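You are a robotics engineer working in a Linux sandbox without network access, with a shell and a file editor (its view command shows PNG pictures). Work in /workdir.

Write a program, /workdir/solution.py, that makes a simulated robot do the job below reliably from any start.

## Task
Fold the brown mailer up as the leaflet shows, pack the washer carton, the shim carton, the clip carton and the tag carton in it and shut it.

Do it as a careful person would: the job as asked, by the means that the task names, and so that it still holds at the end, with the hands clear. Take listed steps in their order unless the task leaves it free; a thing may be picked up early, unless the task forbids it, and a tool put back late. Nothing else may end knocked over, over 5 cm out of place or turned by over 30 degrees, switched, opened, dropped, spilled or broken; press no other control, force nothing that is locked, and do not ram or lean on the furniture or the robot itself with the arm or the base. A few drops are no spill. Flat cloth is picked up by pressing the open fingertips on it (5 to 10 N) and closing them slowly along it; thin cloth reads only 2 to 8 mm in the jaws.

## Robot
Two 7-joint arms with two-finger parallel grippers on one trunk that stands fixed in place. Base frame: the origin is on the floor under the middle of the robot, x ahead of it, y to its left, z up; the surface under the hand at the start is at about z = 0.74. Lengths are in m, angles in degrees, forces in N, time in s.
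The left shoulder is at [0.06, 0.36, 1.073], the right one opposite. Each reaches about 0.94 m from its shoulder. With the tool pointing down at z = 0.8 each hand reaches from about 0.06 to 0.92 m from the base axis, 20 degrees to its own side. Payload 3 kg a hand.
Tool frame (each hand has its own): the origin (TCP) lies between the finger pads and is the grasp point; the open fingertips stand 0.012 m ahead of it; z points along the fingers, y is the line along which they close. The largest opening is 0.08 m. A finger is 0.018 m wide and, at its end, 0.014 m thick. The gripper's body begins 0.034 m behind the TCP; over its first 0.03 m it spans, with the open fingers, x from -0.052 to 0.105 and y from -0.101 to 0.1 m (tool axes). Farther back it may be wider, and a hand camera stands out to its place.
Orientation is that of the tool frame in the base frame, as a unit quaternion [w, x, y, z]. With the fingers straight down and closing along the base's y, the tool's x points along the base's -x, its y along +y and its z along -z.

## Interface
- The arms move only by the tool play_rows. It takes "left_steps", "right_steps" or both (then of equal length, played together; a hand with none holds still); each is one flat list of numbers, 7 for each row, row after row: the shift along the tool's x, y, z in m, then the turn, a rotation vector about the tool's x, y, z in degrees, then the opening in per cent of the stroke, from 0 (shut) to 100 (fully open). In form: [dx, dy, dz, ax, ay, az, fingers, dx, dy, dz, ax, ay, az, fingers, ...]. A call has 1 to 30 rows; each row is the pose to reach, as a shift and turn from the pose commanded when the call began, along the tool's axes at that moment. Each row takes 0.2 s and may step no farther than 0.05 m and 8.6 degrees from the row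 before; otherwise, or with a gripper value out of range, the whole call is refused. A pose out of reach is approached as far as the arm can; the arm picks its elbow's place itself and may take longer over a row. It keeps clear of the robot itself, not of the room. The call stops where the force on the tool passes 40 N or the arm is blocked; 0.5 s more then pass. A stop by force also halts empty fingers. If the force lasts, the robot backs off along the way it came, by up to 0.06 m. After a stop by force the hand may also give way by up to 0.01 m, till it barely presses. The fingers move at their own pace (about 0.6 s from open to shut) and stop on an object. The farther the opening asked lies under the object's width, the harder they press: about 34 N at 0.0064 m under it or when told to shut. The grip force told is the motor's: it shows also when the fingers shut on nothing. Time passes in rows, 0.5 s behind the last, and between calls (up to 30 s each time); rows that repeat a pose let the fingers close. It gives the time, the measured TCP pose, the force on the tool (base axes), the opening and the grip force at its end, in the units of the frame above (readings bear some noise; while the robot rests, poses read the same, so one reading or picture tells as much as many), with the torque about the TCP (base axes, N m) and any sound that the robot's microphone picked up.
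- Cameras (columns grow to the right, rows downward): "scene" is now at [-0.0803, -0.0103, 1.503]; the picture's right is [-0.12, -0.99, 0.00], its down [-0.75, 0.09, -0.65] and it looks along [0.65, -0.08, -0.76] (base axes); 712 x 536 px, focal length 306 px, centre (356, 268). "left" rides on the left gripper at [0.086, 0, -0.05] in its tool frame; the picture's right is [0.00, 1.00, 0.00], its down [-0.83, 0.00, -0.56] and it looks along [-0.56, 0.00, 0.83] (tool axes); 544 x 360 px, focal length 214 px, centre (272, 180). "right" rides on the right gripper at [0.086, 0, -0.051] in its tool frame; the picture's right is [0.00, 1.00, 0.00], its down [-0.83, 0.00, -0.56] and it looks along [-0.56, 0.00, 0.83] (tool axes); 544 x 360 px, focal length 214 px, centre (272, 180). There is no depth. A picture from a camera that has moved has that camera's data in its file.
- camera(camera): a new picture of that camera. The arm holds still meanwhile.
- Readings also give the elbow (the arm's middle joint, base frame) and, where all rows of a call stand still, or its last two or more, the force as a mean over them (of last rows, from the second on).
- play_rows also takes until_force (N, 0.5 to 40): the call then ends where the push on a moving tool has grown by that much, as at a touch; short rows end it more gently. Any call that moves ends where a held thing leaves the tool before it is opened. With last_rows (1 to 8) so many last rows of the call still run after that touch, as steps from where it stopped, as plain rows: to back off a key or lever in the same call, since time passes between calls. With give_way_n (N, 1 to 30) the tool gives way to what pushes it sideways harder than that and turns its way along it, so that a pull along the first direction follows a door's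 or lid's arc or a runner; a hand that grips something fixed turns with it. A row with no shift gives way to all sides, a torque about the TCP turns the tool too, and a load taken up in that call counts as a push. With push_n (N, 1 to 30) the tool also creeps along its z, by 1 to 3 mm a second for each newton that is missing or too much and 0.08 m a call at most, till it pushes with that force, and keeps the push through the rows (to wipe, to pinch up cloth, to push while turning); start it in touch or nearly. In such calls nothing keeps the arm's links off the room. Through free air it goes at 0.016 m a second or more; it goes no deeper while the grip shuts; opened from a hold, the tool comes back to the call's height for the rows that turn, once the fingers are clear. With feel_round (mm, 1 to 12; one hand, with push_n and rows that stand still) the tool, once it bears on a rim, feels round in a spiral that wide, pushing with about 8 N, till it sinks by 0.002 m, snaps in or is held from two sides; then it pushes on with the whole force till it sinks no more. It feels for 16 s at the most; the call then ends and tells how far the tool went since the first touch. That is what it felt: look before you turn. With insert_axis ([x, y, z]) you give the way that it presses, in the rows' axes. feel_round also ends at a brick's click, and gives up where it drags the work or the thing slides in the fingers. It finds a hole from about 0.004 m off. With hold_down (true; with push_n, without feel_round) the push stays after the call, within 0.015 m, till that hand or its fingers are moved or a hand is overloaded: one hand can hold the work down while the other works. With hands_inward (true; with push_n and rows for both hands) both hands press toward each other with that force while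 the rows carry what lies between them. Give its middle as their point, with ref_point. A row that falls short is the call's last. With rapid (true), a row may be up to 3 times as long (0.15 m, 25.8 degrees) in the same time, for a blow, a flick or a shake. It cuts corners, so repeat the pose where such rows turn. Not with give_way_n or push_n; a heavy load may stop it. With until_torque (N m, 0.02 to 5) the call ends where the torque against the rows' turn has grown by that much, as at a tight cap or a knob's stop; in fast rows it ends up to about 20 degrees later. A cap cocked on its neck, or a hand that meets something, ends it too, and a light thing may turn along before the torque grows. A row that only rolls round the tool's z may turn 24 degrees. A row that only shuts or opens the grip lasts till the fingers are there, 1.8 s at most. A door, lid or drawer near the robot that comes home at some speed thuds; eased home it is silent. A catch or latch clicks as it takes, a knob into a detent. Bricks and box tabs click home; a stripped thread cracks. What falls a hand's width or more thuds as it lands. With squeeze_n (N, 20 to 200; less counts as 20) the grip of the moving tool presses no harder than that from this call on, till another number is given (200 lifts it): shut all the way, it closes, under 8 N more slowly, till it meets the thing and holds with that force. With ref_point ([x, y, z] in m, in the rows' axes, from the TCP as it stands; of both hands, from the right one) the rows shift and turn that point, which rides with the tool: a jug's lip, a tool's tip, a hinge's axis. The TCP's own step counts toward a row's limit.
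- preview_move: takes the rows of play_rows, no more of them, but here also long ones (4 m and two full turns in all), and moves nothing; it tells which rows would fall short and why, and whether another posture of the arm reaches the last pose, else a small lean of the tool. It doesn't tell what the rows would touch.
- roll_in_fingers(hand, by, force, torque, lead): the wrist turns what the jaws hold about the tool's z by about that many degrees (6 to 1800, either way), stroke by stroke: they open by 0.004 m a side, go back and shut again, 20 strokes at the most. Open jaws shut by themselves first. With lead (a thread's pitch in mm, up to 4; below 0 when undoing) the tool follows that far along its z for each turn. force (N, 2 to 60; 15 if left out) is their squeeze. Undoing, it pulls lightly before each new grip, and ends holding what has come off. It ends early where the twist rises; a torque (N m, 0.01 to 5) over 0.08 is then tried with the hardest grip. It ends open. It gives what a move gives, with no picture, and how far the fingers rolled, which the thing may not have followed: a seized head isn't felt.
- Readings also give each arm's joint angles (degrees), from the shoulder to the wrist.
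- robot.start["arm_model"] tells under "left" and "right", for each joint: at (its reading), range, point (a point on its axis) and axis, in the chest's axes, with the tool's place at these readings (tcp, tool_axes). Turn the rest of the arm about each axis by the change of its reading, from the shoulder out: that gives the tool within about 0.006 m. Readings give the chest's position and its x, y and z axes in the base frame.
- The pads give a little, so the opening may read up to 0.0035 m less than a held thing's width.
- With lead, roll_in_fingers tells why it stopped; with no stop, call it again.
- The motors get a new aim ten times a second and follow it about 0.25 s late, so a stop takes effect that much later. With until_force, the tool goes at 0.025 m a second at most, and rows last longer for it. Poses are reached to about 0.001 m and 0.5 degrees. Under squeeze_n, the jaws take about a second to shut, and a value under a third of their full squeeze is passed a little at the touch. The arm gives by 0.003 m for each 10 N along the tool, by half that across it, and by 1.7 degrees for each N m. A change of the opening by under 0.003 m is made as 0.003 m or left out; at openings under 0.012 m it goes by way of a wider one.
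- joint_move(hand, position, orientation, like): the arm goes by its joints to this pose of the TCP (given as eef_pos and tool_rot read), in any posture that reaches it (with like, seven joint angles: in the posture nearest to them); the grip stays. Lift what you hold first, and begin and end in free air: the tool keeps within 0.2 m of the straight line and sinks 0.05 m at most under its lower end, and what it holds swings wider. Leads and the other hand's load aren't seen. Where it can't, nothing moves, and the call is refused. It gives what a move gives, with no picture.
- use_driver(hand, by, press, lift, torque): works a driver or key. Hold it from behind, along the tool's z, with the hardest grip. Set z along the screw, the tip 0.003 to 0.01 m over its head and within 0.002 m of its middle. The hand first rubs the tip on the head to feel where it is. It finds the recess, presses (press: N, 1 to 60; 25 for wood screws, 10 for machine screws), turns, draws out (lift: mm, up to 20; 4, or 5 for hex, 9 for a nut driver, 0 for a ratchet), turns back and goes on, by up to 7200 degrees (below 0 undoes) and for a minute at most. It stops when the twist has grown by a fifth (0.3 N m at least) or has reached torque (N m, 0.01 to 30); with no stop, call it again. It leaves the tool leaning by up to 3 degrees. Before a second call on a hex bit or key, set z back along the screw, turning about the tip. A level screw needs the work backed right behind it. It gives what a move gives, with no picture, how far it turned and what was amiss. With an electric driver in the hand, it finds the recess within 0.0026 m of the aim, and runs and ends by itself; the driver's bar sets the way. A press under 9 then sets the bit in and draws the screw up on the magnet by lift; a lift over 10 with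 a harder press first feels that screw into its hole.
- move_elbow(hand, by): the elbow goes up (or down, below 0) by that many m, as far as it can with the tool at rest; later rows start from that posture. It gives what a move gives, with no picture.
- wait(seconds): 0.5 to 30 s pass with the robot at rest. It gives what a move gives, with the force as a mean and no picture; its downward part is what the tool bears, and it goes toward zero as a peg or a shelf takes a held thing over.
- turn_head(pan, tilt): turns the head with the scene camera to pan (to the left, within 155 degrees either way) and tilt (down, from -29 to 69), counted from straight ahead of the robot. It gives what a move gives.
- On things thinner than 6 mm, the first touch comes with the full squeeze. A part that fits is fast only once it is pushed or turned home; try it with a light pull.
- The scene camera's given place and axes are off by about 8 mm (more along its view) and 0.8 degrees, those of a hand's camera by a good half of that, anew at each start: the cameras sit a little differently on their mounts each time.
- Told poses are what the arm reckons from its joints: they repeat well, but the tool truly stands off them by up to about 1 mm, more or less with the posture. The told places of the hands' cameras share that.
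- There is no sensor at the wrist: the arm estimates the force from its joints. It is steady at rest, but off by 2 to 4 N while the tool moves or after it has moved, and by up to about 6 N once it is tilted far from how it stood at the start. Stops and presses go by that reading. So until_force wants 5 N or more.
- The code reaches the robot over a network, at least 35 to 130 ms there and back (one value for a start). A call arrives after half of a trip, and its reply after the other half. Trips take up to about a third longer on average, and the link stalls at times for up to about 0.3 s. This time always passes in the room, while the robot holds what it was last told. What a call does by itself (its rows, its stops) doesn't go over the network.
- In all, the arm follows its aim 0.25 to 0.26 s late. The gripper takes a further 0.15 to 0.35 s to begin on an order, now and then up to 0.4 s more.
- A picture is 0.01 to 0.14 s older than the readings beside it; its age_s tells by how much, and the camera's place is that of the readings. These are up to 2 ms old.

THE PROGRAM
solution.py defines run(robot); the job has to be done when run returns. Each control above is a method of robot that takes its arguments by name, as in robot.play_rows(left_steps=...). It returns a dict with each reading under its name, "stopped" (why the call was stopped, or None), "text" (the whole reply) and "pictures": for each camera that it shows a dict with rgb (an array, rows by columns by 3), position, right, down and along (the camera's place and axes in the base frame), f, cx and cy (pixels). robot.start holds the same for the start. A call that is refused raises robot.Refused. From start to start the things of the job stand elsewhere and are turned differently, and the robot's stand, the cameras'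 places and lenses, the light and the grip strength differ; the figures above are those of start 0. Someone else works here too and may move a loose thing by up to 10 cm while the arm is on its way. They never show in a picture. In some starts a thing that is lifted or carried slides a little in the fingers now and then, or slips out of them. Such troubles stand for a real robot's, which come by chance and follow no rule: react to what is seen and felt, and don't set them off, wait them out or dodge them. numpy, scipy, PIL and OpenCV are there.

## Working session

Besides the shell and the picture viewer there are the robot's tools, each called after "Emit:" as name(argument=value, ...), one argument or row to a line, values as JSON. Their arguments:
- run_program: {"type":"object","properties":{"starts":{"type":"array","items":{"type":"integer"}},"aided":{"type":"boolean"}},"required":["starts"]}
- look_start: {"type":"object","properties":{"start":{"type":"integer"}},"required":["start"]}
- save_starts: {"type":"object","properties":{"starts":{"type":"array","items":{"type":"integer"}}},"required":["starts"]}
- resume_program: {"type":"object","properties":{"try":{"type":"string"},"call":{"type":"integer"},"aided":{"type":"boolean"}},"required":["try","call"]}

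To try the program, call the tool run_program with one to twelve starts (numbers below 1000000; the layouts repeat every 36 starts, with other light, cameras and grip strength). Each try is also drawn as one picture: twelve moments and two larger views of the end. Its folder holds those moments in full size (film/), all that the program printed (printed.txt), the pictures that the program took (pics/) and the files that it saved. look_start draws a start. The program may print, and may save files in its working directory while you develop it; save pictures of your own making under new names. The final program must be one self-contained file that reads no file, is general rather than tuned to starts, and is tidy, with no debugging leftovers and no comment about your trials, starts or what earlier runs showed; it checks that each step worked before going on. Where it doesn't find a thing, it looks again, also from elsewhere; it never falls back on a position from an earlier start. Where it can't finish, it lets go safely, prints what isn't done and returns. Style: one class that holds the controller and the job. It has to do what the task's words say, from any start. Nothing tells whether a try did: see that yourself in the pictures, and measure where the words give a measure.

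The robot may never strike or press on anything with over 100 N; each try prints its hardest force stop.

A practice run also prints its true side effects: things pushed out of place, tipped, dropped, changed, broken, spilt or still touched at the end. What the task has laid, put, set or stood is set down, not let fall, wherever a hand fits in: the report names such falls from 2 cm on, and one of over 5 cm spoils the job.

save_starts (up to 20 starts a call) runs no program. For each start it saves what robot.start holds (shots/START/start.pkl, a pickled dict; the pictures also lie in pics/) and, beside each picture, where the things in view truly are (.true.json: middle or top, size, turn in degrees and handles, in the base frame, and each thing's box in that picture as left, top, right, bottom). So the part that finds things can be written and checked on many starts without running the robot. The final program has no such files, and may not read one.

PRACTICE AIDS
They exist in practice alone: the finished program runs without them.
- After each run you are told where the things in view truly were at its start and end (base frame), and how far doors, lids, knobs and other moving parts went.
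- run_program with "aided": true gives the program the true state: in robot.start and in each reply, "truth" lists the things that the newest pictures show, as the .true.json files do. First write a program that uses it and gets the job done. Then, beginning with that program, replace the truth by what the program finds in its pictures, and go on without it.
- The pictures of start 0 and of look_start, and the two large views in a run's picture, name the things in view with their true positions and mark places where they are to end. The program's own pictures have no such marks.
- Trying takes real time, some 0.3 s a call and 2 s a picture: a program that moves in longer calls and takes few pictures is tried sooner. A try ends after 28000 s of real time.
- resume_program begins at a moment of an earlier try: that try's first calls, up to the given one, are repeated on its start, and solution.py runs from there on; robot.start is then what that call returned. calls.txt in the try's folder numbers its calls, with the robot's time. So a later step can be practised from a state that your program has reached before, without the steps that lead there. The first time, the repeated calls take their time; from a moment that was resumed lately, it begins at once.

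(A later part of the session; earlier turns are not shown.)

```bash
cd /workdir; cat src/a_head.py src/b_model.py src/c_motion.py
```

```text
"""Folds a roll-end mailer from its flat blank, packs four cartons in it and shuts it.

Lengths are in mm and angles in degrees. The mailer's frame has its origin on the table under
the middle of the floor panel, u to the right, v toward the lid and w up. A side is +1 for the
right hand and the right half of the mailer, -1 for the left.
"""
from collections import namedtuple
from contextlib import suppress
from itertools import product

import cv2
import numpy as np
from scipy.optimize import least_squares, minimize
from scipy.spatial.transform import Rotation

Pose = namedtuple("Pose", "p R gap")
Panel = namedtuple("Panel", "parent pivot axis corners outward")
View = namedtuple("View", "camera eye axes focal centre tones")
Carton = namedtuple("Carton", "p yaw size")
Grip = namedtuple("Grip", "side heading offset tilt width")

LEFT, RIGHT = -1, 1
HAND = {LEFT: "left", RIGHT: "right"}
X, Y, Z = np.eye(3)
TABLE = 740.0
STROKE = 80.0
TIP = np.array([0.0, 0.0, 12.0])
TCP = np.zeros(3)
SHOULDER = np.array([60.0, 360.0, 1073.0])
REACH = 765.0
LENS = np.array([86.0, 0.0, -50.0])

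# How far off a hand camera's and the head camera's mount may be: three shifts, three turns.
CAMERAS = ("scene", "left", "right")
MOUNT_SPREAD = ([4, 4, 8, 0.5, 0.5, 0.5], [8, 8, 20, 0.8, 0.8, 0.8])

# Tones are log(red / blue) and log(green^2 / (red blue)), counted from those of the card.
BLUE = -0.69
WHITE = (-0.35, -0.08)
EDGE_WEIGHTS = np.array([4.0, 2.0, 6.0])
# A carton's colour: the span of directions from white in those two tones, and the least distance.
HUES = {"washer": (-14, 8, 0.55), "shim": (70, 130, 0.3), "clip": (-62, -20, 0.35), "tag": (23, 55, 0.55)}

# The table's map: rows run ahead, columns to the left.
CELL = 4.0
MAP = np.stack(np.meshgrid(np.arange(200, 1040, CELL), np.arange(-760, 760, CELL), [TABLE], indexing="ij"), -1)[:, :, 0]

# The mailer: half the card's thickness, half the floor's depth, wall height, lid length.
SKIN, FLOOR, WALL, LID = 1.5, 59.0, 63.0, 115.0
# Each carton's place in the box: the hand's u and v, and how far the carton juts out toward the lid.
SLOTS = ((-35, 8, 11), (-35, -32, 4), (35, 8, 11), (35, -32, 4))
STANCES = np.array([[62.0, 36.0, 18.0], [62.0, 18.0, 36.0]])

# Joint angles that choose the arm's posture for each kind of work; both arms read alike.
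POSTURE = {
    "rest": [-3, -22, 5, 152, 2, 48, 2],
    "down": [25, 15, 4, 125, 0, 45, 28],
    "across": [35, 20, 4, 125, 0, 40, -52],
    "fork": [45, 28, 5, 142, -118, 42, 75],
    "flank": [2, 25, 2, 125, 85, 70, 22],
    "flap": [5, 32, 2, 115, 80, 68, 45],
    "wall": [35, 17, 6, 149, -6, 15, -43],
    "clamp": [23, 19, 4, 140, 88, 34, -145],
}


class Setback(Exception):
    """A step did not go as planned."""


def unit(vector):
    return np.asarray(vector, float) / np.linalg.norm(vector)


def cos_sin(angle):
    return np.cos(np.radians(angle)), np.sin(np.radians(angle))


def ray(angle):
    """The direction in the mailer's v-w plane that is raised from +v by this angle."""
    return np.array([0.0, *cos_sin(angle)])


def turn(axis, angle):
    return Rotation.from_rotvec(np.radians(angle) * np.asarray(axis, float)).as_matrix()


def wrap(angle, period=360.0):
    return (angle + period / 2) % period - period / 2


def frame(z, x):
    """The tool axes with this z and with x as near to the given one as can be."""
    z = unit(z)
    x = unit(x - z * np.dot(x, z))
    return np.column_stack([x, np.cross(z, x), z])


def inward(side, tilt):
    """The direction that points down and, by the tilt, toward the mailer's middle from a side."""
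    c, s = cos_sin(tilt)
    return np.array([-side * s, 0.0, -c])


def span(side, points):
    """The level distance of points from an arm's shoulder."""
    return np.linalg.norm((points - SHOULDER * (1, -side, 1))[..., :2], axis=-1)


def shifted(pose, by=TCP, gap=None):
    return Pose(pose.p + by, pose.R, pose.gap if gap is None else gap)


def on_lid(lean, u, along, inside=0.0):
    """A point given along and under the lid of the erected box, the lid at this angle from +v."""
    return np.array([u, FLOOR, WALL + SKIN]) + along * ray(lean) + inside * ray(lean + 90)

def part(name, side):
    return name + ("+" if side > 0 else "-")


def die_line():
    """The panels of the blank: each with its parent, its crease and its convex outline."""
    def whole(*half):
        return [*half, *((-u, v) for u, v in reversed(half))]

    cuts = {
        "floor": (None, (0, 0), Y, whole((98, -59), (98, 59))),
        "front": ("floor", (0, -59), -Y, whole((95, -122), (95, -59))),
        "back": ("floor", (0, 59), Y, whole((95, 59), (95, 122))),
        "lid": ("back", (0, 122), Y, whole((87, 122), (87, 237))),
        "tuck": ("lid", (0, 237), Y, whole((82, 237), (82, 272), (79, 281), (72, 288), (62, 291.5))),
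    }
    ear = [(95, 62), (148.5, 62), (148.5, 103), (123, 117.5), (95, 119.5)]
    wing = [(87, 123), (97, 125.5), (107, 131), (118, 141), (130, 155.5), (139.5, 171.5), (139.5, 209.5), (87, 228)]
    tab = [(227.5, 19), (231, 22), (231, 39), (227.5, 42)]
    for side in HAND:
        for name, parent, crease, outline in (
                ("front ear", "front", 95, [(u, -v) for u, v in ear]),
                ("back ear", "back", 95, ear),
                ("wing", "lid", 87, wing),
                ("side", "floor", 98, [(98, -60), (161, -60), (161, 60), (98, 60)]),
                ("rim", part("side", side), 161, [(161, -56), (168, -56), (168, 56), (161, 56)]),
                ("lining", part("rim", side), 168, [(168, -56), (227.5, -53), (227.5, 53), (168, 56)]),
                ("front tab", part("lining", side), 227.5, [(u, -v) for u, v in tab]),
                ("back tab", part("lining", side), 227.5, tab)):
            cuts[part(name, side)] = (parent, (side * crease, 0), side * X, [(side * u, v) for u, v in outline])
    panels = {}
    for name, (parent, crease, reach, outline) in cuts.items():
        corners = np.column_stack([outline, np.full(len(outline), SKIN)])
        runs = np.roll(corners, -1, axis=0) - corners
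        outward = np.cross(runs, Z) / np.linalg.norm(runs, axis=1, keepdims=True)
        outward *= np.sign(outward[0] @ (corners[0] - corners.mean(axis=0)))
        panels[name] = Panel(parent, np.array([*crease, SKIN]), np.cross(reach, Z), corners, outward)
    return panels


PANELS = die_line()
FLAT = dict.fromkeys(PANELS, 0.0)


def lineage(name):
    """A panel and those that it hangs on, down to the floor."""
    return [name, *lineage(PANELS[name].parent)] if name else []


def placings(fold):
    """Turn and shift of each panel, from the flat blank to the mailer with these crease angles."""
    placed = {}
    for name, panel in PANELS.items():
        R, t = placed.get(panel.parent, (np.eye(3), np.zeros(3)))
        spin = turn(panel.axis, fold[name])
        placed[name] = R @ spin, t + R @ (panel.pivot - spin @ panel.pivot)
    return placed


def rim_points(name, pitch=5.0):
    """Points round a panel on both of its faces, with the normals of the cut and of the face there."""
    panel, found = PANELS[name], []
    for a, b, outward in zip(panel.corners, np.roll(panel.corners, -1, axis=0), panel.outward):
        count = int(np.linalg.norm(b - a) / pitch)
        found += [(a + (i + 1) / (count + 1) * (b - a) + SKIN * face, outward, face)
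                  for i in range(count) for face in (Z, -Z)]
    return np.array(found).transpose(1, 0, 2)


RIMS = {name: rim_points(name) for name in PANELS}


def first_card(eye, points, placed, skip=None):
    """How far along the way from the eye to each point the first panel lies (1 is at the point)."""
    first = np.full(len(points), np.inf)
    for name, panel in PANELS.items():
        if name == skip:
            continue
        R, t = placed[name]
        start, ways = (eye - t) @ R, (points - eye) @ R
        share = (SKIN - start[2]) / np.where(np.abs(ways[:, 2]) < 1e-9, 1e-9, ways[:, 2])
        beyond = (start + share[:, None] * ways) @ panel.outward.T - np.sum(panel.corners * panel.outward, axis=1)
        first = np.where((share > 0) & (beyond.max(axis=1) < 1), np.minimum(first, share), first)
    return first


def contour(name, eye, placed):
    """The points of a panel's rim that bound it as seen from the eye, and the way out of it at each."""
    R, t = placed[name]
    points, cuts, faces = RIMS[name]
    sight = points - (eye - t) @ R
    bounding = np.sum(sight * cuts, axis=1) * np.sum(sight * faces, axis=1) < 0
    out = np.cross(sight, np.cross(cuts, faces))
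    out *= (np.sign(np.sum(out * (cuts + faces), axis=1)) / np.linalg.norm(out, axis=1))[:, None]
    return points[bounding] @ R.T + t, out[bounding] @ R.T


def silhouette(eye, fold, panels):
    """The points where the mailer's outline stands against its background, and the way out at each."""
    placed = placings(fold)
    points, out = map(np.concatenate, zip(*(contour(name, eye, placed) for name in panels)))
    clear = np.isinf(first_card(eye, points + 2.5 * out, placed))
    clear &= np.isinf(first_card(eye, points + 6 * out, placed))
    return points[clear], out[clear]


def visible_contour(eye, placed, panels):
    """The points of these panels' rims that the eye sees and that no other panel continues."""
    found = []
    for name in panels:
        points, out = contour(name, eye, placed)
        seen = (first_card(eye, points, placed, name) > 1) & (first_card(eye, points + 3 * out, placed, name) > 1.03)
        found.append((points[seen], out[seen]))
    return map(np.concatenate, zip(*found))


def project(view, points):
    local = (points - view.eye) @ view.axes
    return view.centre + view.focal * local[..., :2] / np.maximum(local[..., 2:], 1.0)


def cast(view, pixels, height):
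    """Where the rays of these pixels meet a level plane."""
    rays = np.concatenate([(pixels - view.centre) / view.focal, np.ones_like(pixels[..., :1])], -1) @ view.axes.T
    return view.eye + rays * (height - view.eye[2]) / np.minimum(rays[..., 2:], -1e-3)


def sample(image, pixels):
    """The image's values at a two-dimensional array of pixel positions; NaN outside it."""
    pixels = np.clip(pixels, -50, 5000).astype(np.float32)
    return cv2.remap(image, pixels[..., 0], pixels[..., 1], cv2.INTER_LINEAR,
                     borderMode=cv2.BORDER_CONSTANT, borderValue=(np.nan,) * 4)


def remounted(view, error):
    """The view with its camera shifted and turned in its own axes."""
    return view._replace(eye=view.eye + view.axes @ error[:3], axes=view.axes @ turn(error[3:], 1))


def cuboid(carton):
    """The eight corners of a carton; its place is the middle of its underside."""
    signs = np.array([(a, b, c) for a in (-0.5, 0.5) for b in (-0.5, 0.5) for c in (0, 1)])
    return carton.p + (signs * carton.size) @ turn(Z, carton.yaw).T


def coloured(tones, name, strength=1.0):
    warmth, green = tones[..., 0] - WHITE[0], tones[..., 1] - WHITE[1]
    low, high, least = HUES[name]
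    hue = np.degrees(np.arctan2(green, warmth))
    return (low < hue) & (hue < high) & (np.hypot(warmth, green) > least * strength) & (tones[..., 2] > 3)


def blue(tones):
    return (np.abs(tones[..., 0] - BLUE) < 0.2) & (np.abs(tones[..., 1] + 0.07) < 0.2)


def pale(tones):
    near = np.linalg.norm(tones[..., :2] - WHITE, axis=2) < 0.17
    return cv2.morphologyEx(near.astype(np.uint8), cv2.MORPH_OPEN, np.ones((3, 3), np.uint8)) > 0


def blob_hulls(own, label):
    """The outline of each patch of a colour, once alone and once with the pale parts that it touches."""
    for mask in (own, own | label):
        count, blobs = cv2.connectedComponents(cv2.dilate(mask.astype(np.uint8), np.ones((5, 5), np.uint8)))
        for blob in np.flatnonzero(np.bincount(blobs[own], minlength=count) > 30):
            pixels = np.argwhere((blobs == blob) & mask)[:, None, ::-1] + 0.6 * np.array([X, -X, Y, -Y])[:, :2]
            yield cv2.convexHull(pixels.reshape(-1, 2).astype(np.float32))


def fit_cuboid(view, hull, start):
    """Shifts and turns a carton till its picture covers the outline. Tells the overlap and the carton."""
    def placed(values):
        return start._replace(p=np.array([*values[:2], start.p[2]]), yaw=values[2])

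    def mismatch(values):
        model = cv2.convexHull(project(view, cuboid(placed(values))).astype(np.float32))
        shared = cv2.intersectConvexConvex(hull, model)[0]
        return -shared / (cv2.contourArea(hull) + cv2.contourArea(model) - shared)

    first = min(((*start.p[:2], start.yaw + extra) for extra in range(0, 180, 30)), key=mismatch)
    simplex = first + np.vstack([np.zeros(3), np.diag([4, 4, 10])])
    fit = minimize(mismatch, first, method="Nelder-Mead", options={"initial_simplex": simplex, "xatol": 0.1})
    return -fit.fun, placed(fit.x)


def painted(shapes, margin=0.0):
    """The cells of the table's map that these convex shapes cover, widened by a margin."""
    covered = np.zeros(MAP.shape[:2], np.uint8)
    for shape in shapes:
        cells = (np.asarray(shape)[:, 1::-1] - MAP[0, 0, 1::-1]) / CELL
        cv2.fillConvexPoly(covered, cv2.convexHull(np.round(8 * cells).astype(np.int32)), 1, shift=3)
    return cv2.distanceTransform(1 - covered, cv2.DIST_L2, 5) <= margin / CELL


def widened(cells, ahead, aside):
    kernel = np.ones((2 * int(ahead / CELL) + 1, 2 * int(aside / CELL) + 1), np.uint8)
    return cv2.dilate(cells.astype(np.uint8), kernel) > 0


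def outlines(fold, origin, yaw):
    """The corners of every panel, for a mailer at this place."""
    return [origin + (PANELS[name].corners @ R.T + t) @ turn(Z, yaw).T for name, (R, t) in placings(fold).items()]


def shadow(view, points):
    """The spots of the table that these points hide in a view."""
    return cast(view, project(view, points), TABLE)


class MailerJob:
    def __init__(self, robot):
        self.robot = robot
        self.reading = robot.start
        self.sounds = ""
        self.goal = {side: self.measured(side) for side in HAND}
        self.origin, self.yaw = np.array([600.0, 0.0, TABLE]), -90.0
        self.fold = dict(FLAT)
        self.hold = None
        self.edge = self.left = self.bench = self.free = None
        self.mount = {camera: np.zeros(6) for camera in CAMERAS}
        self.tint = {camera: np.array([0.43, 0.11, 0.0]) for camera in CAMERAS}
        self.cartons = {}
        self.locked = []

    # ------------------------------------------------------------------ moving

    def measured(self, side):
        hand = HAND[side]
        w, x, y, z = self.reading[hand + "_tool_rot"]
        return Pose(1000 * np.array(self.reading[hand + "_eef_pos"]),
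                    Rotation.from_quat([x, y, z, w]).as_matrix(),
                    min(STROKE, 1000 * self.reading[hand + "_gripper_width"]))

    def force(self, side):
        return np.array(self.reading[HAND[side] + "_wrist_force"])

    def call(self, control, **arguments):
        try:
            reply = getattr(self.robot, control)(**arguments)
        except self.robot.Refused as refusal:
            raise Setback(f"{control} was refused: {refusal}") from None
        self.reading = {**self.reading, **reply}
        self.sounds += str(reply.get("heard") or "")
        return reply

    def wait(self, seconds):
        self.call("wait", seconds=seconds)

    def adopt(self, sides):
        """After a stop the robot counts its rows from where the hands stand."""
        for side in sides:
            self.goal[side] = shifted(self.measured(side), gap=self.goal[side].gap)

    def rows(self, ways, step, twist):
        """Cuts the hands' ways into rows that bring them to their way points together."""
        rows = []
        last = {side: self.goal[side] for side in ways}
        for i in range(max(map(len, ways.values()))):
            aim = {side: way[min(i, len(way) - 1)] for side, way in ways.items()}
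            spin = {side: Rotation.from_matrix(last[side].R.T @ aim[side].R).as_rotvec(degrees=True)
                    for side in ways}
            need = max(max(np.linalg.norm(aim[side].p - last[side].p) / step,
                           np.linalg.norm(spin[side]) / twist) for side in ways)
            count = max(1, int(np.ceil(need - 1e-6)))
            for share in np.arange(1, count + 1) / count:
                rows.append({side: Pose(last[side].p + share * (aim[side].p - last[side].p),
                                        last[side].R @ turn(spin[side], share), aim[side].gap)
                             for side in ways})
            last = aim
        return rows

    def move(self, ways, step=30, twist=8, dwell=0, carrying=False, **options):
        """Moves each hand through its poses. Tells whether a touch (until_force) ended the move."""
        ways = {side: way if isinstance(way, list) else [way] for side, way in ways.items()}
        rows = self.rows(ways, step, twist)
        rows += rows[-1:] * dwell
        while rows:
            batch, rows = rows[:30], rows[30:]
            steps = {}
            for side in ways:
                p, R, _ = self.goal[side]
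                steps[HAND[side] + "_steps"] = [float(value) for row in batch for value in (
                    *R.T @ (row[side].p - p) / 1000,
                    *Rotation.from_matrix(R.T @ row[side].R).as_rotvec(degrees=True),
                    np.clip(100 * row[side].gap / STROKE, 0, 100))]
            reply = self.call("play_rows", **steps, **options)
            self.goal.update(batch[-1])
            why = str(reply["stopped"] or "")
            short = [key for key in reply if "out of reach" in key]
            if not why and not short:
                continue
            self.adopt(HAND if "limit" in why else ways)
            if "held thing" in why and not carrying:
                at = next(int(key.split()[3]) for key in reply if key.startswith("stopped in row"))
                rest = batch[at - 1:] + rows
                rows = self.rows({side: [row[side] for row in rest] for side in ways}, 50, 8.5)
            elif "until_force" in options and why and "limit" not in why:
                return True
            else:
                raise Setback(why or f"{short[0]}: {reply[short[0]]}")
        return False

    def jaws(self, side, gap, **options):
        """Opens or shuts one hand where it stands and tells the opening reached."""
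        self.move({side: shifted(self.goal[side], gap=gap)}, dwell=5, **options)
        return self.measured(side).gap

    def swing(self, side, pose, posture):
        """Takes a hand through free air to a pose, with the arm in the named posture."""
        x, y, z, w = Rotation.from_matrix(pose.R).as_quat()
        reply = self.call("joint_move", hand=HAND[side], position=[float(c) for c in pose.p / 1000],
                          orientation=[float(c) for c in (w, x, y, z)], like=POSTURE[posture])
        self.adopt([side])
        if reply["stopped"]:
            raise Setback(str(reply["stopped"]))

    def check_pinch(self, side, what, least=1.2, most=5.0):
        if not least < self.measured(side).gap < most:
            raise Setback(f"the {what} is not in the {HAND[side]} hand")

    def withdraw(self, side):
        """Lets go of whatever a hand is at and draws it out backward."""
        if self.goal[side].p[2] < TABLE + 270:
            self.jaws(side, min(STROKE, max(self.measured(side).gap + 8, 20)), squeeze_n=200)
            with suppress(Setback):
                self.move({side: shifted(self.goal[side], self.goal[side].R @ (-80 * Z))}, step=12)

    def lift_clear(self, side, height=235.0):
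        here = self.goal[side]
        if here.p[2] < TABLE + height - 5:
            self.move({side: shifted(here, (TABLE + height - here.p[2]) * Z)}, step=40)

    def rest(self, *sides):
        """Lifts the hands and parks them to the sides, out of the head camera's view."""
        for side in sides or HAND:
            here = self.goal[side]
            parked = Pose(np.array([380.0, -side * 400.0, TABLE + 310]), frame(-Z, -X), here.gap)
            if np.linalg.norm(here.p - parked.p) < 5:
                continue
            self.lift_clear(side)
            self.swing(side, parked, "rest")

    # ------------------------------------------------------------------ the mailer's frame

    @property
    def axes(self):
        return turn(Z, self.yaw)

    def local(self, point):
        return (point - self.origin) @ self.axes

    def world(self, uvw):
        return self.origin + np.asarray(uvw, float) @ self.axes.T

    def at(self, uvw, z, x, gap, point=TIP):
        """The hand pose that puts a point of the tool at uvw, all given in the mailer's frame."""
        R = self.axes @ frame(z, x)
        return Pose(self.world(uvw) - R @ point, R, gap)
```

```bash
cd /workdir; cat src/d_vision.py src/e_survey.py
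```

```text
    # ------------------------------------------------------------------ seeing

    def look(self, camera):
        return self.view_of(camera, self.call("camera", camera=camera)["pictures"][camera])

    def view_of(self, camera, picture):
        """A picture as tones (warmth and greenness, counted from the card's, and brightness)."""
        smooth = cv2.GaussianBlur(picture["rgb"].astype(np.float32), (0, 0), 0.6)
        red, green, blue = np.log(smooth + 4).transpose(2, 0, 1)
        tones = np.dstack([red - blue, 2 * green - red - blue, green]) - self.tint[camera]
        view = View(camera, 1000 * np.array(picture["position"]),
                    np.column_stack([picture[axis] for axis in ("right", "down", "along")]), picture["f"],
                    np.array([picture["cx"], picture["cy"]]) - 0.5, tones.astype(np.float32))
        return remounted(view, self.mount[camera])

    def across(self, view, points, out, offsets):
        """Pixels and normals of outline points, and the tones on short lines across the outline there."""
        pixels = project(view, self.world(points))
        normals = project(view, self.world(points + out)) - pixels
        normals /= np.linalg.norm(normals, axis=1, keepdims=True) + 1e-9
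        return pixels, normals, sample(view.tones, pixels[:, None] + offsets[:, None] * normals[:, None])

    def outline_edges(self, view, reach, panels):
        """Pairs points of the mailer's outline with the nearest step from card to table in the view."""
        points, out = silhouette(self.local(view.eye), self.fold, panels)
        offsets = np.arange(-reach - 3, reach + 3.6, 0.5)
        pixels, normals, tones = self.across(view, points, out, offsets)
        warmth = tones[..., 0]
        level = np.lib.stride_tricks.sliding_window_view(warmth, 3, axis=1).mean(axis=2)
        inside, outside = level[:, :-11], level[:, 11:]
        middle = (np.minimum(inside, 0.1) + outside) / 2
        before, after = warmth[:, 6:-7] - middle, warmth[:, 7:-6] - middle
        step = (before > 0) & (after <= 0) & (inside > -0.22) & (np.abs(outside - BLUE) < 0.18)
        spot = np.where(step, offsets[6:-7] + 0.5 * before / np.maximum(before - after, 1e-6), np.inf)
        spot = spot[np.arange(len(spot)), np.abs(spot).argmin(axis=1)]
        found = np.isfinite(spot)
        return points[found], normals[found], pixels[found] + spot[found, None] * normals[found]

    def fit_mailer(self, views, panels=tuple(PANELS), reaches=(14, 7, 3, 2), calibrate=False):
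        """Fits the mailer's place to its outline in the views, and if asked the cameras' mounts too.

        Tells how many points of the outline then agree with each view.
        """
        cameras = sorted({view.camera for view in views}) if calibrate else []
        spread = np.array([MOUNT_SPREAD[camera == "scene"] for camera in cameras]).ravel()
        guess = np.array([*self.origin[:2], self.yaw, *np.zeros(len(spread))])

        def seen(values):
            errors = dict(zip(cameras, values[3:].reshape(-1, 6)))
            return [remounted(view, errors[view.camera]) for view in views] if calibrate else views

        def misses(values):
            origin, axes = np.array([*values[:2], TABLE]), turn(Z, values[2])
            return [np.sum((project(view, points @ axes.T + origin) - targets) * normals, axis=1)
                    for view, (points, normals, targets) in zip(seen(values), pairs)]

        for reach in reaches:
            pairs = [self.outline_edges(view, reach, panels) for view in seen(guess)]
            last = guess[:3]
            guess = least_squares(
                lambda values: np.concatenate([*misses(values), values[3:] / spread, (values[:3] - last) / 10]),
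                guess, loss="cauchy", f_scale=reach / 3).x
            self.origin, self.yaw = np.array([*guess[:2], TABLE]), guess[2]
        for camera, error in zip(cameras, guess[3:].reshape(-1, 6)):
            self.mount[camera] = self.mount[camera] + error
        return [int(np.sum(np.abs(miss) < 1.2)) for miss in misses(guess)]

    def locate(self, views):
        """Measures the mailer's place by the panels whose angles are sure. Tells how far it was off."""
        origin, yaw = self.origin, self.yaw
        sure = {name for name, (R, _) in placings(self.fold).items() if R[2, 2] > 0.9999 or name in self.locked}
        agreeing = sum(self.fit_mailer(views, sure, reaches=(10, 5, 3, 2)))
        inside = np.concatenate([self.across(view, *silhouette(self.local(view.eye), self.fold, sure),
                                             np.array([-4.0]))[2][:, 0] for view in views])
        self.bare = np.sum(blue(inside)), agreeing
        if agreeing < 24 or np.sum(blue(inside)) > agreeing / 5:
            self.origin, self.yaw = origin, yaw
            raise Setback("the mailer is not where it should be")
        if self.hold:
            self.check_pinch(self.hold[0], "front wall")
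            u, v, w = self.local(self.measured(self.hold[0]).p)
            self.hold = (self.hold[0], u, np.hypot(v + FLOOR, w - SKIN) - 0.3)
        return np.linalg.norm(self.origin - origin) + 2 * abs(wrap(self.yaw - yaw))

    def confirm_place(self, views, within):
        """Checks by a coarser look that the mailer still lies where it was measured."""
        measured = self.origin, self.yaw
        if self.locate(views) > within:
            raise Setback("the mailer has been moved")
        self.origin, self.yaw = measured

    def inspect(self, side):
        """Looks down at the mailer from one side."""
        self.lift_clear(side, 130)
        self.swing(side, self.flank(side, 225, 30, 170, self.goal[side].gap), "flank")
        return self.look(HAND[side])

    def size_up(self, *sides):
        """Measures the mailer's place from these sides, or else from both and from the head. Gives the views."""
        views = [self.inspect(side) for side in sides or HAND]
        if not sides:
            views.append(self.look("scene"))
        self.locate(views)
        return views

    def edge_evidence(self, views, fold, panels):
        """How well the rims of these panels, creased so, lie on edges in the views with card inside them."""
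        placed, total = placings(fold), 0.0
        for view in views:
            points, out = visible_contour(self.local(view.eye), placed, panels)
            if len(points):
                tones = self.across(view, points, out, np.arange(-3.0, 3.1))[2]
                steps = np.linalg.norm((tones[:, 2:] - tones[:, :-2]) * EDGE_WEIGHTS, axis=2)
                total += np.nansum(np.minimum(steps, 1)[:, 1:4] @ (0.25, 0.5, 0.25) - 0.45 - (tones[:, 0, 0] < -0.3))
        return total

    def read_folds(self, views, choices):
        """Measures creases together, each from a choice of angles. Tells the angle of the first."""
        moved = [name for name in PANELS if choices.keys() & lineage(name)]
        folds = ({**self.fold, **dict(zip(choices, angles))} for angles in product(*choices.values()))
        self.fold = max(folds, key=lambda fold: self.edge_evidence(views, fold, moved))
        return self.fold[next(iter(choices))]
    # ------------------------------------------------------------------ surveying the table

    def peek(self, side, eye, z, x, posture):
        """Takes a hand's camera to a place and looks."""
        R = frame(z, x)
        self.swing(side, Pose(np.asarray(eye) - R @ LENS, R, self.goal[side].gap), posture)
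        return self.look(HAND[side])

    def match_mailer(self, view):
        """Slides and turns the mailer's outline over the table's map. Tells the best score and its place."""
        warmth, green, _ = sample(view.tones, project(view, MAP)).transpose(2, 0, 1)
        middle = (np.abs(MAP[..., 0] - 620) < 160) & (np.abs(MAP[..., 1]) < 400)
        warmth += BLUE - np.nanpercentile(warmth[middle], 20)
        card = (np.abs(warmth) < 0.25) & (np.abs(green) < 0.3)
        votes = card.astype(np.float32) - (np.abs(warmth - BLUE) < 0.2)
        row, column, half = len(MAP) // 2, len(MAP[0]) // 2, int(330 / CELL)
        matches = []
        for yaw in range(-180, 180, 4):
            shapes = [shadow(view, corners) + MAP[row, column] - self.origin
                      for corners in outlines(self.fold, self.origin, yaw)]
            pattern = 3.0 * painted(shapes) - 2.0 * painted(shapes, 24)
            pattern = pattern[row - half:row + half + 1, column - half:column + half + 1].astype(np.float32)
            scores = cv2.filter2D(votes, -1, pattern, borderType=cv2.BORDER_CONSTANT) / np.abs(pattern).sum()
            matches.append((scores.max(), MAP[np.unravel_index(scores.argmax(), scores.shape)], float(yaw)))
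        return max(matches, key=lambda match: match[0])

    def find_mailer(self):
        """Looks for the mailer all over the table, turning the head if need be. Gives the view."""
        self.rest()
        for pan, tilt in ((0, 52), (20, 48), (-20, 48), (0, 40)):
            self.call("turn_head", pan=pan, tilt=tilt)
            scene = self.look("scene")
            score, origin, yaw = self.match_mailer(scene)
            if score > 0.45:
                self.origin, self.yaw = origin, yaw
                return scene
        raise Setback("the mailer is not to be seen")

    def balance(self, view):
        """Takes the colour of the blank's floor as this camera's zero."""
        spots = self.world([[(u, v, 3) for u in range(-70, 71, 10)] for v in range(-40, 181, 10)])
        tint = np.nanmedian(sample(view.tones, project(view, spots)), axis=(0, 1)) * [1, 1, 0]
        self.tint[view.camera] = self.tint[view.camera] + np.nan_to_num(tint)
        return view._replace(tones=view.tones - np.nan_to_num(tint).astype(np.float32))

    def blue_cells(self, view, spots=MAP):
        return blue(sample(cv2.GaussianBlur(view.tones, (0, 0), 0.7), project(view, spots)))

    def front_edge(self, view, near, within):
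        """How far ahead of the robot the blue table top begins."""
        xs, ys = np.arange(near - within, near + within, 0.5), self.origin[1] + np.arange(-300, 300, 4.0)
        share = self.blue_cells(view, np.stack(np.meshgrid(xs, ys, [TABLE], indexing="ij"), -1)[:, :, 0]).mean(axis=1)
        at = int(np.argmax(share[24:] - share[:-24]))
        return float(np.interp((share[at] + share[at + 24]) / 2, np.maximum.accumulate(share[at:at + 25]),
                               xs[at:at + 25]))

    def survey(self):
        """Finds the blank, the table's edge and the cartons, and calibrates the cameras on the blank."""
        views = [self.balance(self.find_mailer())]
        self.move({side: shifted(self.goal[side], gap=STROKE) for side in HAND}, dwell=3)
        middle, edge = self.world((0, 85, 0)), self.front_edge(views[0], 420, 140) + 20
        for side in HAND:
            views.append(self.balance(self.peek(side, middle + (-210, -side * 40, 290), -Z, -X, "down")))
            views.append(self.peek(side, middle + (-30, -side * 220, 290), -Z, -side * Y, "across"))
            views.append(self.peek(side, (edge + 80, middle[1] - side * 60, TABLE + 300), -0.56 * X - 0.83 * Z, -X, "down"))
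            self.rest(side)
        before = dict(self.mount)
        if min(self.fit_mailer(views, calibrate=True)) < 60:
            self.mount = before
            raise Setback("the views of the flat mailer disagree")
        views = [remounted(view, self.mount[view.camera] - before[view.camera]) for view in views]
        self.edge = np.mean([self.front_edge(view, edge, 50) for view in views[3::3]])
        self.map_table(views)

    def map_table(self, views):
        """Notes where the cartons are, which part of the table is free, and where to work."""
        bare = self.blue_cells(views[0])
        self.left = MAP[0, bare[np.abs(MAP[:, 0, 0] - self.edge - 200) < 190].mean(axis=0) > 0.3, 1].max()
        for name in HUES:
            found = max((self.spot_carton(name, view) for view in views[1:]), key=lambda pair: pair[0])
            if found[0] < 0.75:
                self.search_carton(name)
            else:
                self.cartons[name] = found[1]
        shadows = [shadow(views[0], cuboid(carton)) for carton in self.cartons.values()]
        free = bare | painted(outlines(self.fold, self.origin, self.yaw) + shadows, 14)
        self.free = ~widened(~widened(free, 4, 4), 4, 4) & (MAP[..., 0] > self.edge + 4) & (MAP[..., 1] < self.left)

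        def crowding(y):
            needed = painted([[(self.edge + 12, y - 390), (self.edge + 12, y + 250),
                               (self.edge + 275, y - 390), (self.edge + 275, y + 250)]])
            return np.sum(needed & ~self.free) + abs(y) / 8

        self.bench = min(range(-150, 151, 5), key=crowding)

    def spot_carton(self, name, view):
        """The best match for the named carton in a view, as a share of overlap and the carton's pose."""
        own, label = coloured(view.tones, name), pale(view.tones)
        known, best = self.cartons.get(name), (0.0, None)
        for hull in blob_hulls(own, label):
            (x, y), sizes, angle = cv2.minAreaRect(cast(view, hull[:, 0], TABLE + 9)[:, :2].astype(np.float32))
            if not (50 < max(sizes) < 130 and min(sizes) > 16 and 0 < x - self.edge < 480 and -650 < y < self.left):
                continue
            inside = cv2.fillConvexPoly(np.zeros(label.shape, np.uint8), np.round(hull).astype(np.int32), 1) > 0
            labelled = label[inside].mean() > 0.1
            near = known is not None and np.hypot(*(known.p[:2] - (x, y))) < 150
            if own[inside].mean() < 0.17 or not (labelled or near):
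                continue
            for size in STANCES[:1] if known is None else STANCES:
                overlap, carton = fit_cuboid(view, hull, Carton(np.array([x, y, TABLE]), angle, size))
                overlap -= 0.06 * (not labelled)
                if overlap > best[0]:
                    best = overlap, carton
        return best

    def search_carton(self, name):
        """Looks in the box, then over the table from one place after another, till the carton is found."""
        known = self.cartons.get(name)
        if self.locked and self.lies_inside(name):
            self.cartons[name] = known._replace(p=self.origin)
            return
        places = [(self.edge + ahead, aside) for ahead in (120, 300) for aside in (260, -260, 80, -80, 420, -420)]
        if known is not None:
            places.sort(key=lambda place: np.hypot(*(known.p[:2] - place)))
            places.insert(0, known.p[:2])
        for x, y in places:
            side = LEFT if y > 0 else RIGHT
            self.rest(-side)
            self.lift_clear(side)
            score, carton = self.spot_carton(name, self.peek(side, (x - 130, y, TABLE + 330), -Z, -X, "down"))
            if score > 0.7:
                self.cartons[name] = carton
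                return
        raise Setback(f"the {name} carton is not to be seen")
```

```bash
cd /workdir; cat src/f_fold.py
```

```text
    # ------------------------------------------------------------------ bringing the blank to the edge

    def corner_grip(self, side, back, clear, height):
        """Shut fingers standing in the inner corner between a side panel and an ear."""
        return self.at((side * (163.5 + clear), back * (69.5 + clear), height), -Z, -Y, 0)

    def slide_blank(self, origin, yaw):
        """Cages the flat blank by two opposite inner corners and slides it over the table."""
        lean = 1 if wrap(self.yaw + 90) + wrap(yaw + 90) < 0 else -1

        def both(clear, heights):
            return {side: self.corner_grip(side, side * lean, clear, heights[side]) for side in HAND}

        for side, pose in both(9, dict.fromkeys(HAND, 200)).items():
            self.swing(side, pose, "down")
        self.move(both(9, dict.fromkeys(HAND, 70)))
        self.confirm_place([self.look(hand) for hand in HAND.values()], 5)
        self.move(both(9, dict.fromkeys(HAND, 5)), step=18)
        self.move(both(9, dict.fromkeys(HAND, -2)), step=0.6, dwell=2)
        heights = {side: self.measured(side).p[2] - TIP[2] - TABLE + 0.8 for side in HAND}
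        if max(heights.values()) > 2.6:
            raise Setback("a finger landed on something beside the blank")
        self.move(both(9, heights), dwell=1)
        self.move(both(0, heights), step=2, dwell=1)
        start, start_yaw = self.origin, self.yaw
        ways = {side: [] for side in HAND}
        for share in np.linspace(0, 1, 13)[1:]:
            self.origin = start + share * (origin - start)
            self.yaw = start_yaw + share * wrap(yaw - start_yaw)
            for side, pose in both(0, heights).items():
                ways[side].append(pose)
        self.move(ways, step=7, twist=2.5, dwell=1)
        self.move(both(6, heights), step=3)
        self.move(both(6, dict.fromkeys(HAND, 150)))
        if self.locate([self.look(hand) for hand in HAND.values()]) > 8:
            raise Setback("the flat mailer did not follow the fingers")

    # ------------------------------------------------------------------ front wall

    def front_grip(self, angle, lift=0.0, gap=0.0, hold=None):
        """A hand pinching the front wall from its free edge, the wall standing at this angle."""
        side, u, d = hold or self.hold
        return self.at(np.array([u, -FLOOR, SKIN + lift]) + d * ray(180 - angle),
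                       ray(-angle), side * X, gap, TCP)

    def front_fork(self, angle, slant, depth, gap, over):
        """Open jaws slanted over the free edge of the front wall, which stands at this angle."""
        edge = np.array([-60, -FLOOR, SKIN]) + WALL * ray(180 - angle) - SKIN * ray(90 - angle)
        tip = edge + (gap / 2 - over) * ray(90 - slant) + depth * ray(-slant)
        return self.at(tip, ray(-slant), -X, gap)

    def fork_front(self):
        """Takes the front wall, which hangs over the table's edge, with the left hand."""
        self.rest(LEFT)
        ready = self.front_fork(0, 44, -28, 45, -20)
        self.swing(LEFT, shifted(ready, 130 * Z), "fork")
        self.move({LEFT: ready})
        self.confirm_place([self.look("right")], 5)
        self.move({LEFT: [self.front_fork(0, 48, 4, 45, 6), self.front_fork(0, 48, 22, 45, 4),
                          self.front_fork(3, 24, 23, 45, 3)]}, step=15, twist=5)
        self.move({LEFT: self.front_fork(10, 24, 24, 20, 3)}, step=10)
        hold = (LEFT, -60.0, 49.0)
        self.move({LEFT: [self.front_fork(18, 24, 25, 10, 1), self.front_grip(24, hold=hold)]}, step=5, dwell=4)
        self.check_pinch(LEFT, "front wall")
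        self.hold, self.fold["front"] = hold, 24.0
        self.locate([self.look("right")])

    def hold_front(self, side):
        """Has this hand pinch the raised front wall, and the other let go of it."""
        if self.hold and self.hold[0] == side:
            return
        if not self.hold:
            self.read_folds(self.size_up(), {"front": range(20, 100, 2)})
        angle, u = self.fold["front"], self.hold[1] + side * 128 if self.hold else side * 60.0
        self.swing(side, self.front_grip(angle, gap=32, hold=(side, side * 150, 190)), "wall")
        self.move({side: [self.front_grip(angle, gap=32, hold=(side, u, height)) for height in (110, 54)]}, step=20)
        self.jaws(side, 0)
        self.check_pinch(side, "front wall")
        self.let_go_front()
        self.hold = (side, u, 54.0)

    def let_go_front(self):
        if self.hold:
            (side, u, _), self.hold = self.hold, None
            self.jaws(side, 10)
            self.jaws(side, 28)
            self.move({side: [self.front_grip(self.fold["front"], gap=28, hold=(side, *spot))
                              for spot in ((u, 110), (side * 170, 190))]}, step=25)

    def turn_front(self, end):
        angles = np.linspace(self.fold["front"], end, int(abs(end - self.fold["front"]) // 12) + 2)[1:]
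        self.fold["front"] = end
        self.move({self.hold[0]: [self.front_grip(angle) for angle in angles]}, twist=6)

    def carry_to(self, x):
        """Slides the mailer by its held front wall to this distance from the robot."""
        self.origin, self.yaw = np.array([x, self.bench, TABLE]), -90.0
        self.move({self.hold[0]: self.front_grip(self.fold["front"])}, step=15, twist=5, dwell=1)

    # ------------------------------------------------------------------ back wall

    def wing_grip(self, floor, back, lid, gap, u=112.0):
        """The right hand at the flat right wing; the angles are those of the panels to the table."""
        spot = np.array([u, -FLOOR, SKIN]) + 2 * FLOOR * ray(floor) + WALL * ray(back) + 42 * ray(lid)
        c, s = cos_sin(20)
        return self.at(spot, -c * X - s * ray(lid), ray(lid), gap, TCP)

    def raise_back(self):
        """Tips the flat blank over the table's edge to get hold of a wing, and lifts the back wall by it."""
        overhang, tilt = 45.0, 32.0

        def tipped(pose, angle):
            c, s = cos_sin(angle)
            return shifted(pose, self.axes @ np.array([0, overhang * (1 - c), -overhang * s]))

        self.carry_to(self.edge + FLOOR - overhang)
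        self.locate([self.look("right")])
        self.swing(RIGHT, shifted(self.wing_grip(tilt, tilt, tilt, 64, u=215), 110 * Z), "flap")
        self.move({LEFT: [tipped(self.front_grip(80), angle) for angle in (10, 20, tilt)],
                   RIGHT: tipped(self.wing_grip(tilt, tilt, tilt, 64, u=190), tilt)}, dwell=1)
        self.move({RIGHT: tipped(self.wing_grip(tilt, tilt, tilt, 64), tilt)}, step=20)
        self.jaws(RIGHT, 0)
        self.check_pinch(RIGHT, "lid wing")
        self.fold["back"] = 60.0
        stages = ((15, 40, 40), (0, 60, 60), (0, 90, 85), (0, 110, 85), (0, 128, 85))
        self.move({LEFT: [tipped(self.front_grip(76), stage[0]) for stage in stages],
                   RIGHT: [tipped(self.wing_grip(*stage, 0), stage[0]) for stage in stages]},
                  step=8, twist=4)
        self.fold["front"] = 76

    def take_wing(self):
        """Gets hold of the wing again where the back wall stands partly raised."""
        back, lid = self.fold["back"], self.fold["back"] + self.fold["lid"]
        self.swing(RIGHT, self.wing_grip(0, back, lid, 64, u=215), "flap")
        self.move({RIGHT: self.wing_grip(0, back, lid, 64)}, step=20)
        self.jaws(RIGHT, 0)
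        self.check_pinch(RIGHT, "lid wing")
        self.move({RIGHT: [self.wing_grip(0, angle, min(angle, 85), 0) for angle in np.linspace(back, 128, 6)[1:]]},
                  step=8, twist=4)

    def crease_back(self, depth=160):
        """Presses the back wall far over by the held wing, so that it springs back to upright."""
        self.move({LEFT: self.front_grip(66), RIGHT: self.wing_grip(0, 136, 85, 0)}, step=4, twist=4)
        self.fold["front"] = 66
        asked = 136.0
        for _ in range(40):
            _, v, w = self.local(self.measured(RIGHT).p) - 42 * ray(85)
            if np.degrees(np.arctan2(w - SKIN, v - FLOOR)) >= depth:
                break
            push = self.force(RIGHT)[2]
            if push < 24:
                asked = min(depth + 10, asked + (3 if push < 16 else 1.5))
            self.move({RIGHT: self.wing_grip(0, asked, 85, 0)}, step=2, dwell=2)
        self.wait(6)
        self.move({RIGHT: [self.wing_grip(0, *angles, 0) for angles in ((135, 88), (115, 100), (104, 106))]},
                  step=10, twist=4, dwell=15)
        self.move({RIGHT: self.wing_grip(0, 93, 80, 0)}, step=10, twist=4, dwell=1)
        self.jaws(RIGHT, 48)
        self.move({RIGHT: self.wing_grip(0, 93, 80, 48, u=220)}, step=20)
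        self.fold.update({"back": 89.0, "lid": -18.0, "back ear+": -35.0, "back ear-": -35.0})

    # ------------------------------------------------------------------ ears and side walls

    def flank(self, side, u, v, w, gap):
        """A hand reaching in from one side, nearly level, its jaws closing along v."""
        return self.at((side * u, v, w), inward(side, 72), Z, gap)

    def fold_ear(self, side, end):
        """Sweeps an ear in and squeezes it against its wall; end is +1 at the back, -1 in front."""
        def pose(u, inner, gap, w=40):
            return self.flank(side, u, end * (inner + gap / 2), w, gap)

        behind = 119 if end > 0 else 99
        self.move({side: [pose(180, behind, 50, 80), pose(165, behind, 50), pose(126, behind, 50)]})
        sweep = []
        for angle in (-30, 0, 25, 45, 60, 75, 90):
            c, s = cos_sin(angle)
            inner = FLOOR - 42 * s + SKIN * c + 14
            gap = 50 if angle < 50 else max(62 - inner + (90 - angle) / 3, 20)
            sweep.append(pose(95 + 42 * c + SKIN * s + 2 * (angle > 0), inner, gap))
        self.move({side: sweep}, step=10)
        self.move({side: [pose(97, 31, 37), pose(70, 31, 37)]}, step=8, dwell=1)
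        self.move({side: pose(70, 44, 17)}, step=3, dwell=3)
        self.wait(5)
        self.move({side: [pose(70, 31, 32), pose(125, 31, 32), pose(170, 31, 32, 70)]}, step=12)
        self.fold[part("back ear" if end > 0 else "front ear", side)] = 90.0

    def raise_side(self, side):
        """Lifts the mailer a little, hooks a finger under the side panel and bends it upright."""
        def hook(u, v, w):
            return self.at((side * u, v, w), inward(side, 50), Z, 60, np.array([9, 0, 12]))

        def arc(angle):
            c, s = cos_sin(angle)
            return hook(98 + 115 * c, -81 + angle / 6, 115 * s)

        self.move({-side: self.front_grip(90, lift=30), side: hook(255, -81, 60)}, step=20)
        self.move({side: [hook(245, -81, 17), hook(213, -81, 17)]}, step=15)
        self.move({-side: [self.front_grip(90, lift) for lift in (20, 0, 0)],
                   side: [arc(angle) for angle in (15, 25, 35)]}, step=10)
        self.move({side: [arc(angle) for angle in (45, 55, 65, 75, 82, 88)]}, step=12, dwell=8)
        self.move({side: [arc(75), arc(60), hook(230, -67, 110)]})
        self.fold[part("side", side)] = 50.0

    def rolling_grip(self, side, u, w, tilt, gap):
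        """A hand astride the side wall, given by the tip of its inner finger."""
        c, s = cos_sin(tilt)
        return self.at((side * (u + gap / 2 * c), 0, w - gap / 2 * s), inward(side, tilt), -Y, gap)

    def roll_side(self, side):
        """Pushes the side panel upright and rolls its lining over the ears."""
        if self.fold[part("lining", side)]:
            ways = [([(235, 150, 20, 55), (140, 140, 50, 80), (125, 89, 50, 80)], 25),
                    ([(89, 96, 50, 80), (69, 106, 50, 80), (50, 110, 50, 80), (49, 70, 20, 55)], 10)]
        else:
            ways = [([(235, 150, 20, 55), (235, 110, 20, 55), (215, 75, 20, 55)], 30),
                    ([(112 + 112 * c, 112 * s, 20, 55) for c, s in map(cos_sin, (45, 60, 75, 90))], 15),
                    ([(u, w, 20, 55) for u, w in ((92, 108), (72, 98), (57, 84), (49, 70))], 12)]
        for way, step in ways:
            self.move({side: [self.rolling_grip(side, *stage) for stage in way]}, step=step)
        self.fold.update({part(name, side): 90.0 for name in ("side", "rim", "lining")})

    def lock_side(self, side):
        """Folds the lining down and works its tabs into the floor's slots. Tells whether both clicked."""
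        def astride(w, gap, tilt=0.0, u=94.5):
            return self.at((side * u, 0, w), inward(side, tilt), -Y, gap)

        way = ((49, 70, 20, 55), (55, 52, 10, 46), (62, 38, 3, 39), (64, 24, 0, 37))
        self.move({side: [self.rolling_grip(side, *stage) for stage in way]}, step=6)
        for _ in range(3):
            # Jaws that lean outward lift the lining as they shut, so that its tabs do not wedge on the floor.
            self.move({side: astride(25, 30, -10, 88)}, step=4, twist=4, dwell=3)
            self.move({side: astride(25, 0, -10, 95.5)}, step=2, dwell=5)
            self.move({side: astride(25, 0)}, twist=3, dwell=2)
            if self.measured(side).gap < 11:
                break
        for w in (18, 17, 18.5, 16, 17.5, 15):
            # Under the palm's press, shutting and opening the jaws sweeps the tabs over their slots.
            self.move({side: astride(25, 14)}, step=3, dwell=3)
            self.move({side: astride(w, 14)}, step=2, dwell=2)
            self.move({side: astride(w, 0)}, dwell=5, squeeze_n=20)
            self.move({side: astride(w - 2, 13)}, dwell=5, squeeze_n=200)
            if self.sounds.count("click") >= 2:
                self.move({side: astride(12, 13)}, step=2, dwell=8)
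                break
        self.move({side: astride(25, 13)}, step=3)
        self.jaws(side, 25)
        self.move({side: [astride(110, 25), astride(140, 25, u=185)]})
        return self.sounds.count("click") >= 2
```

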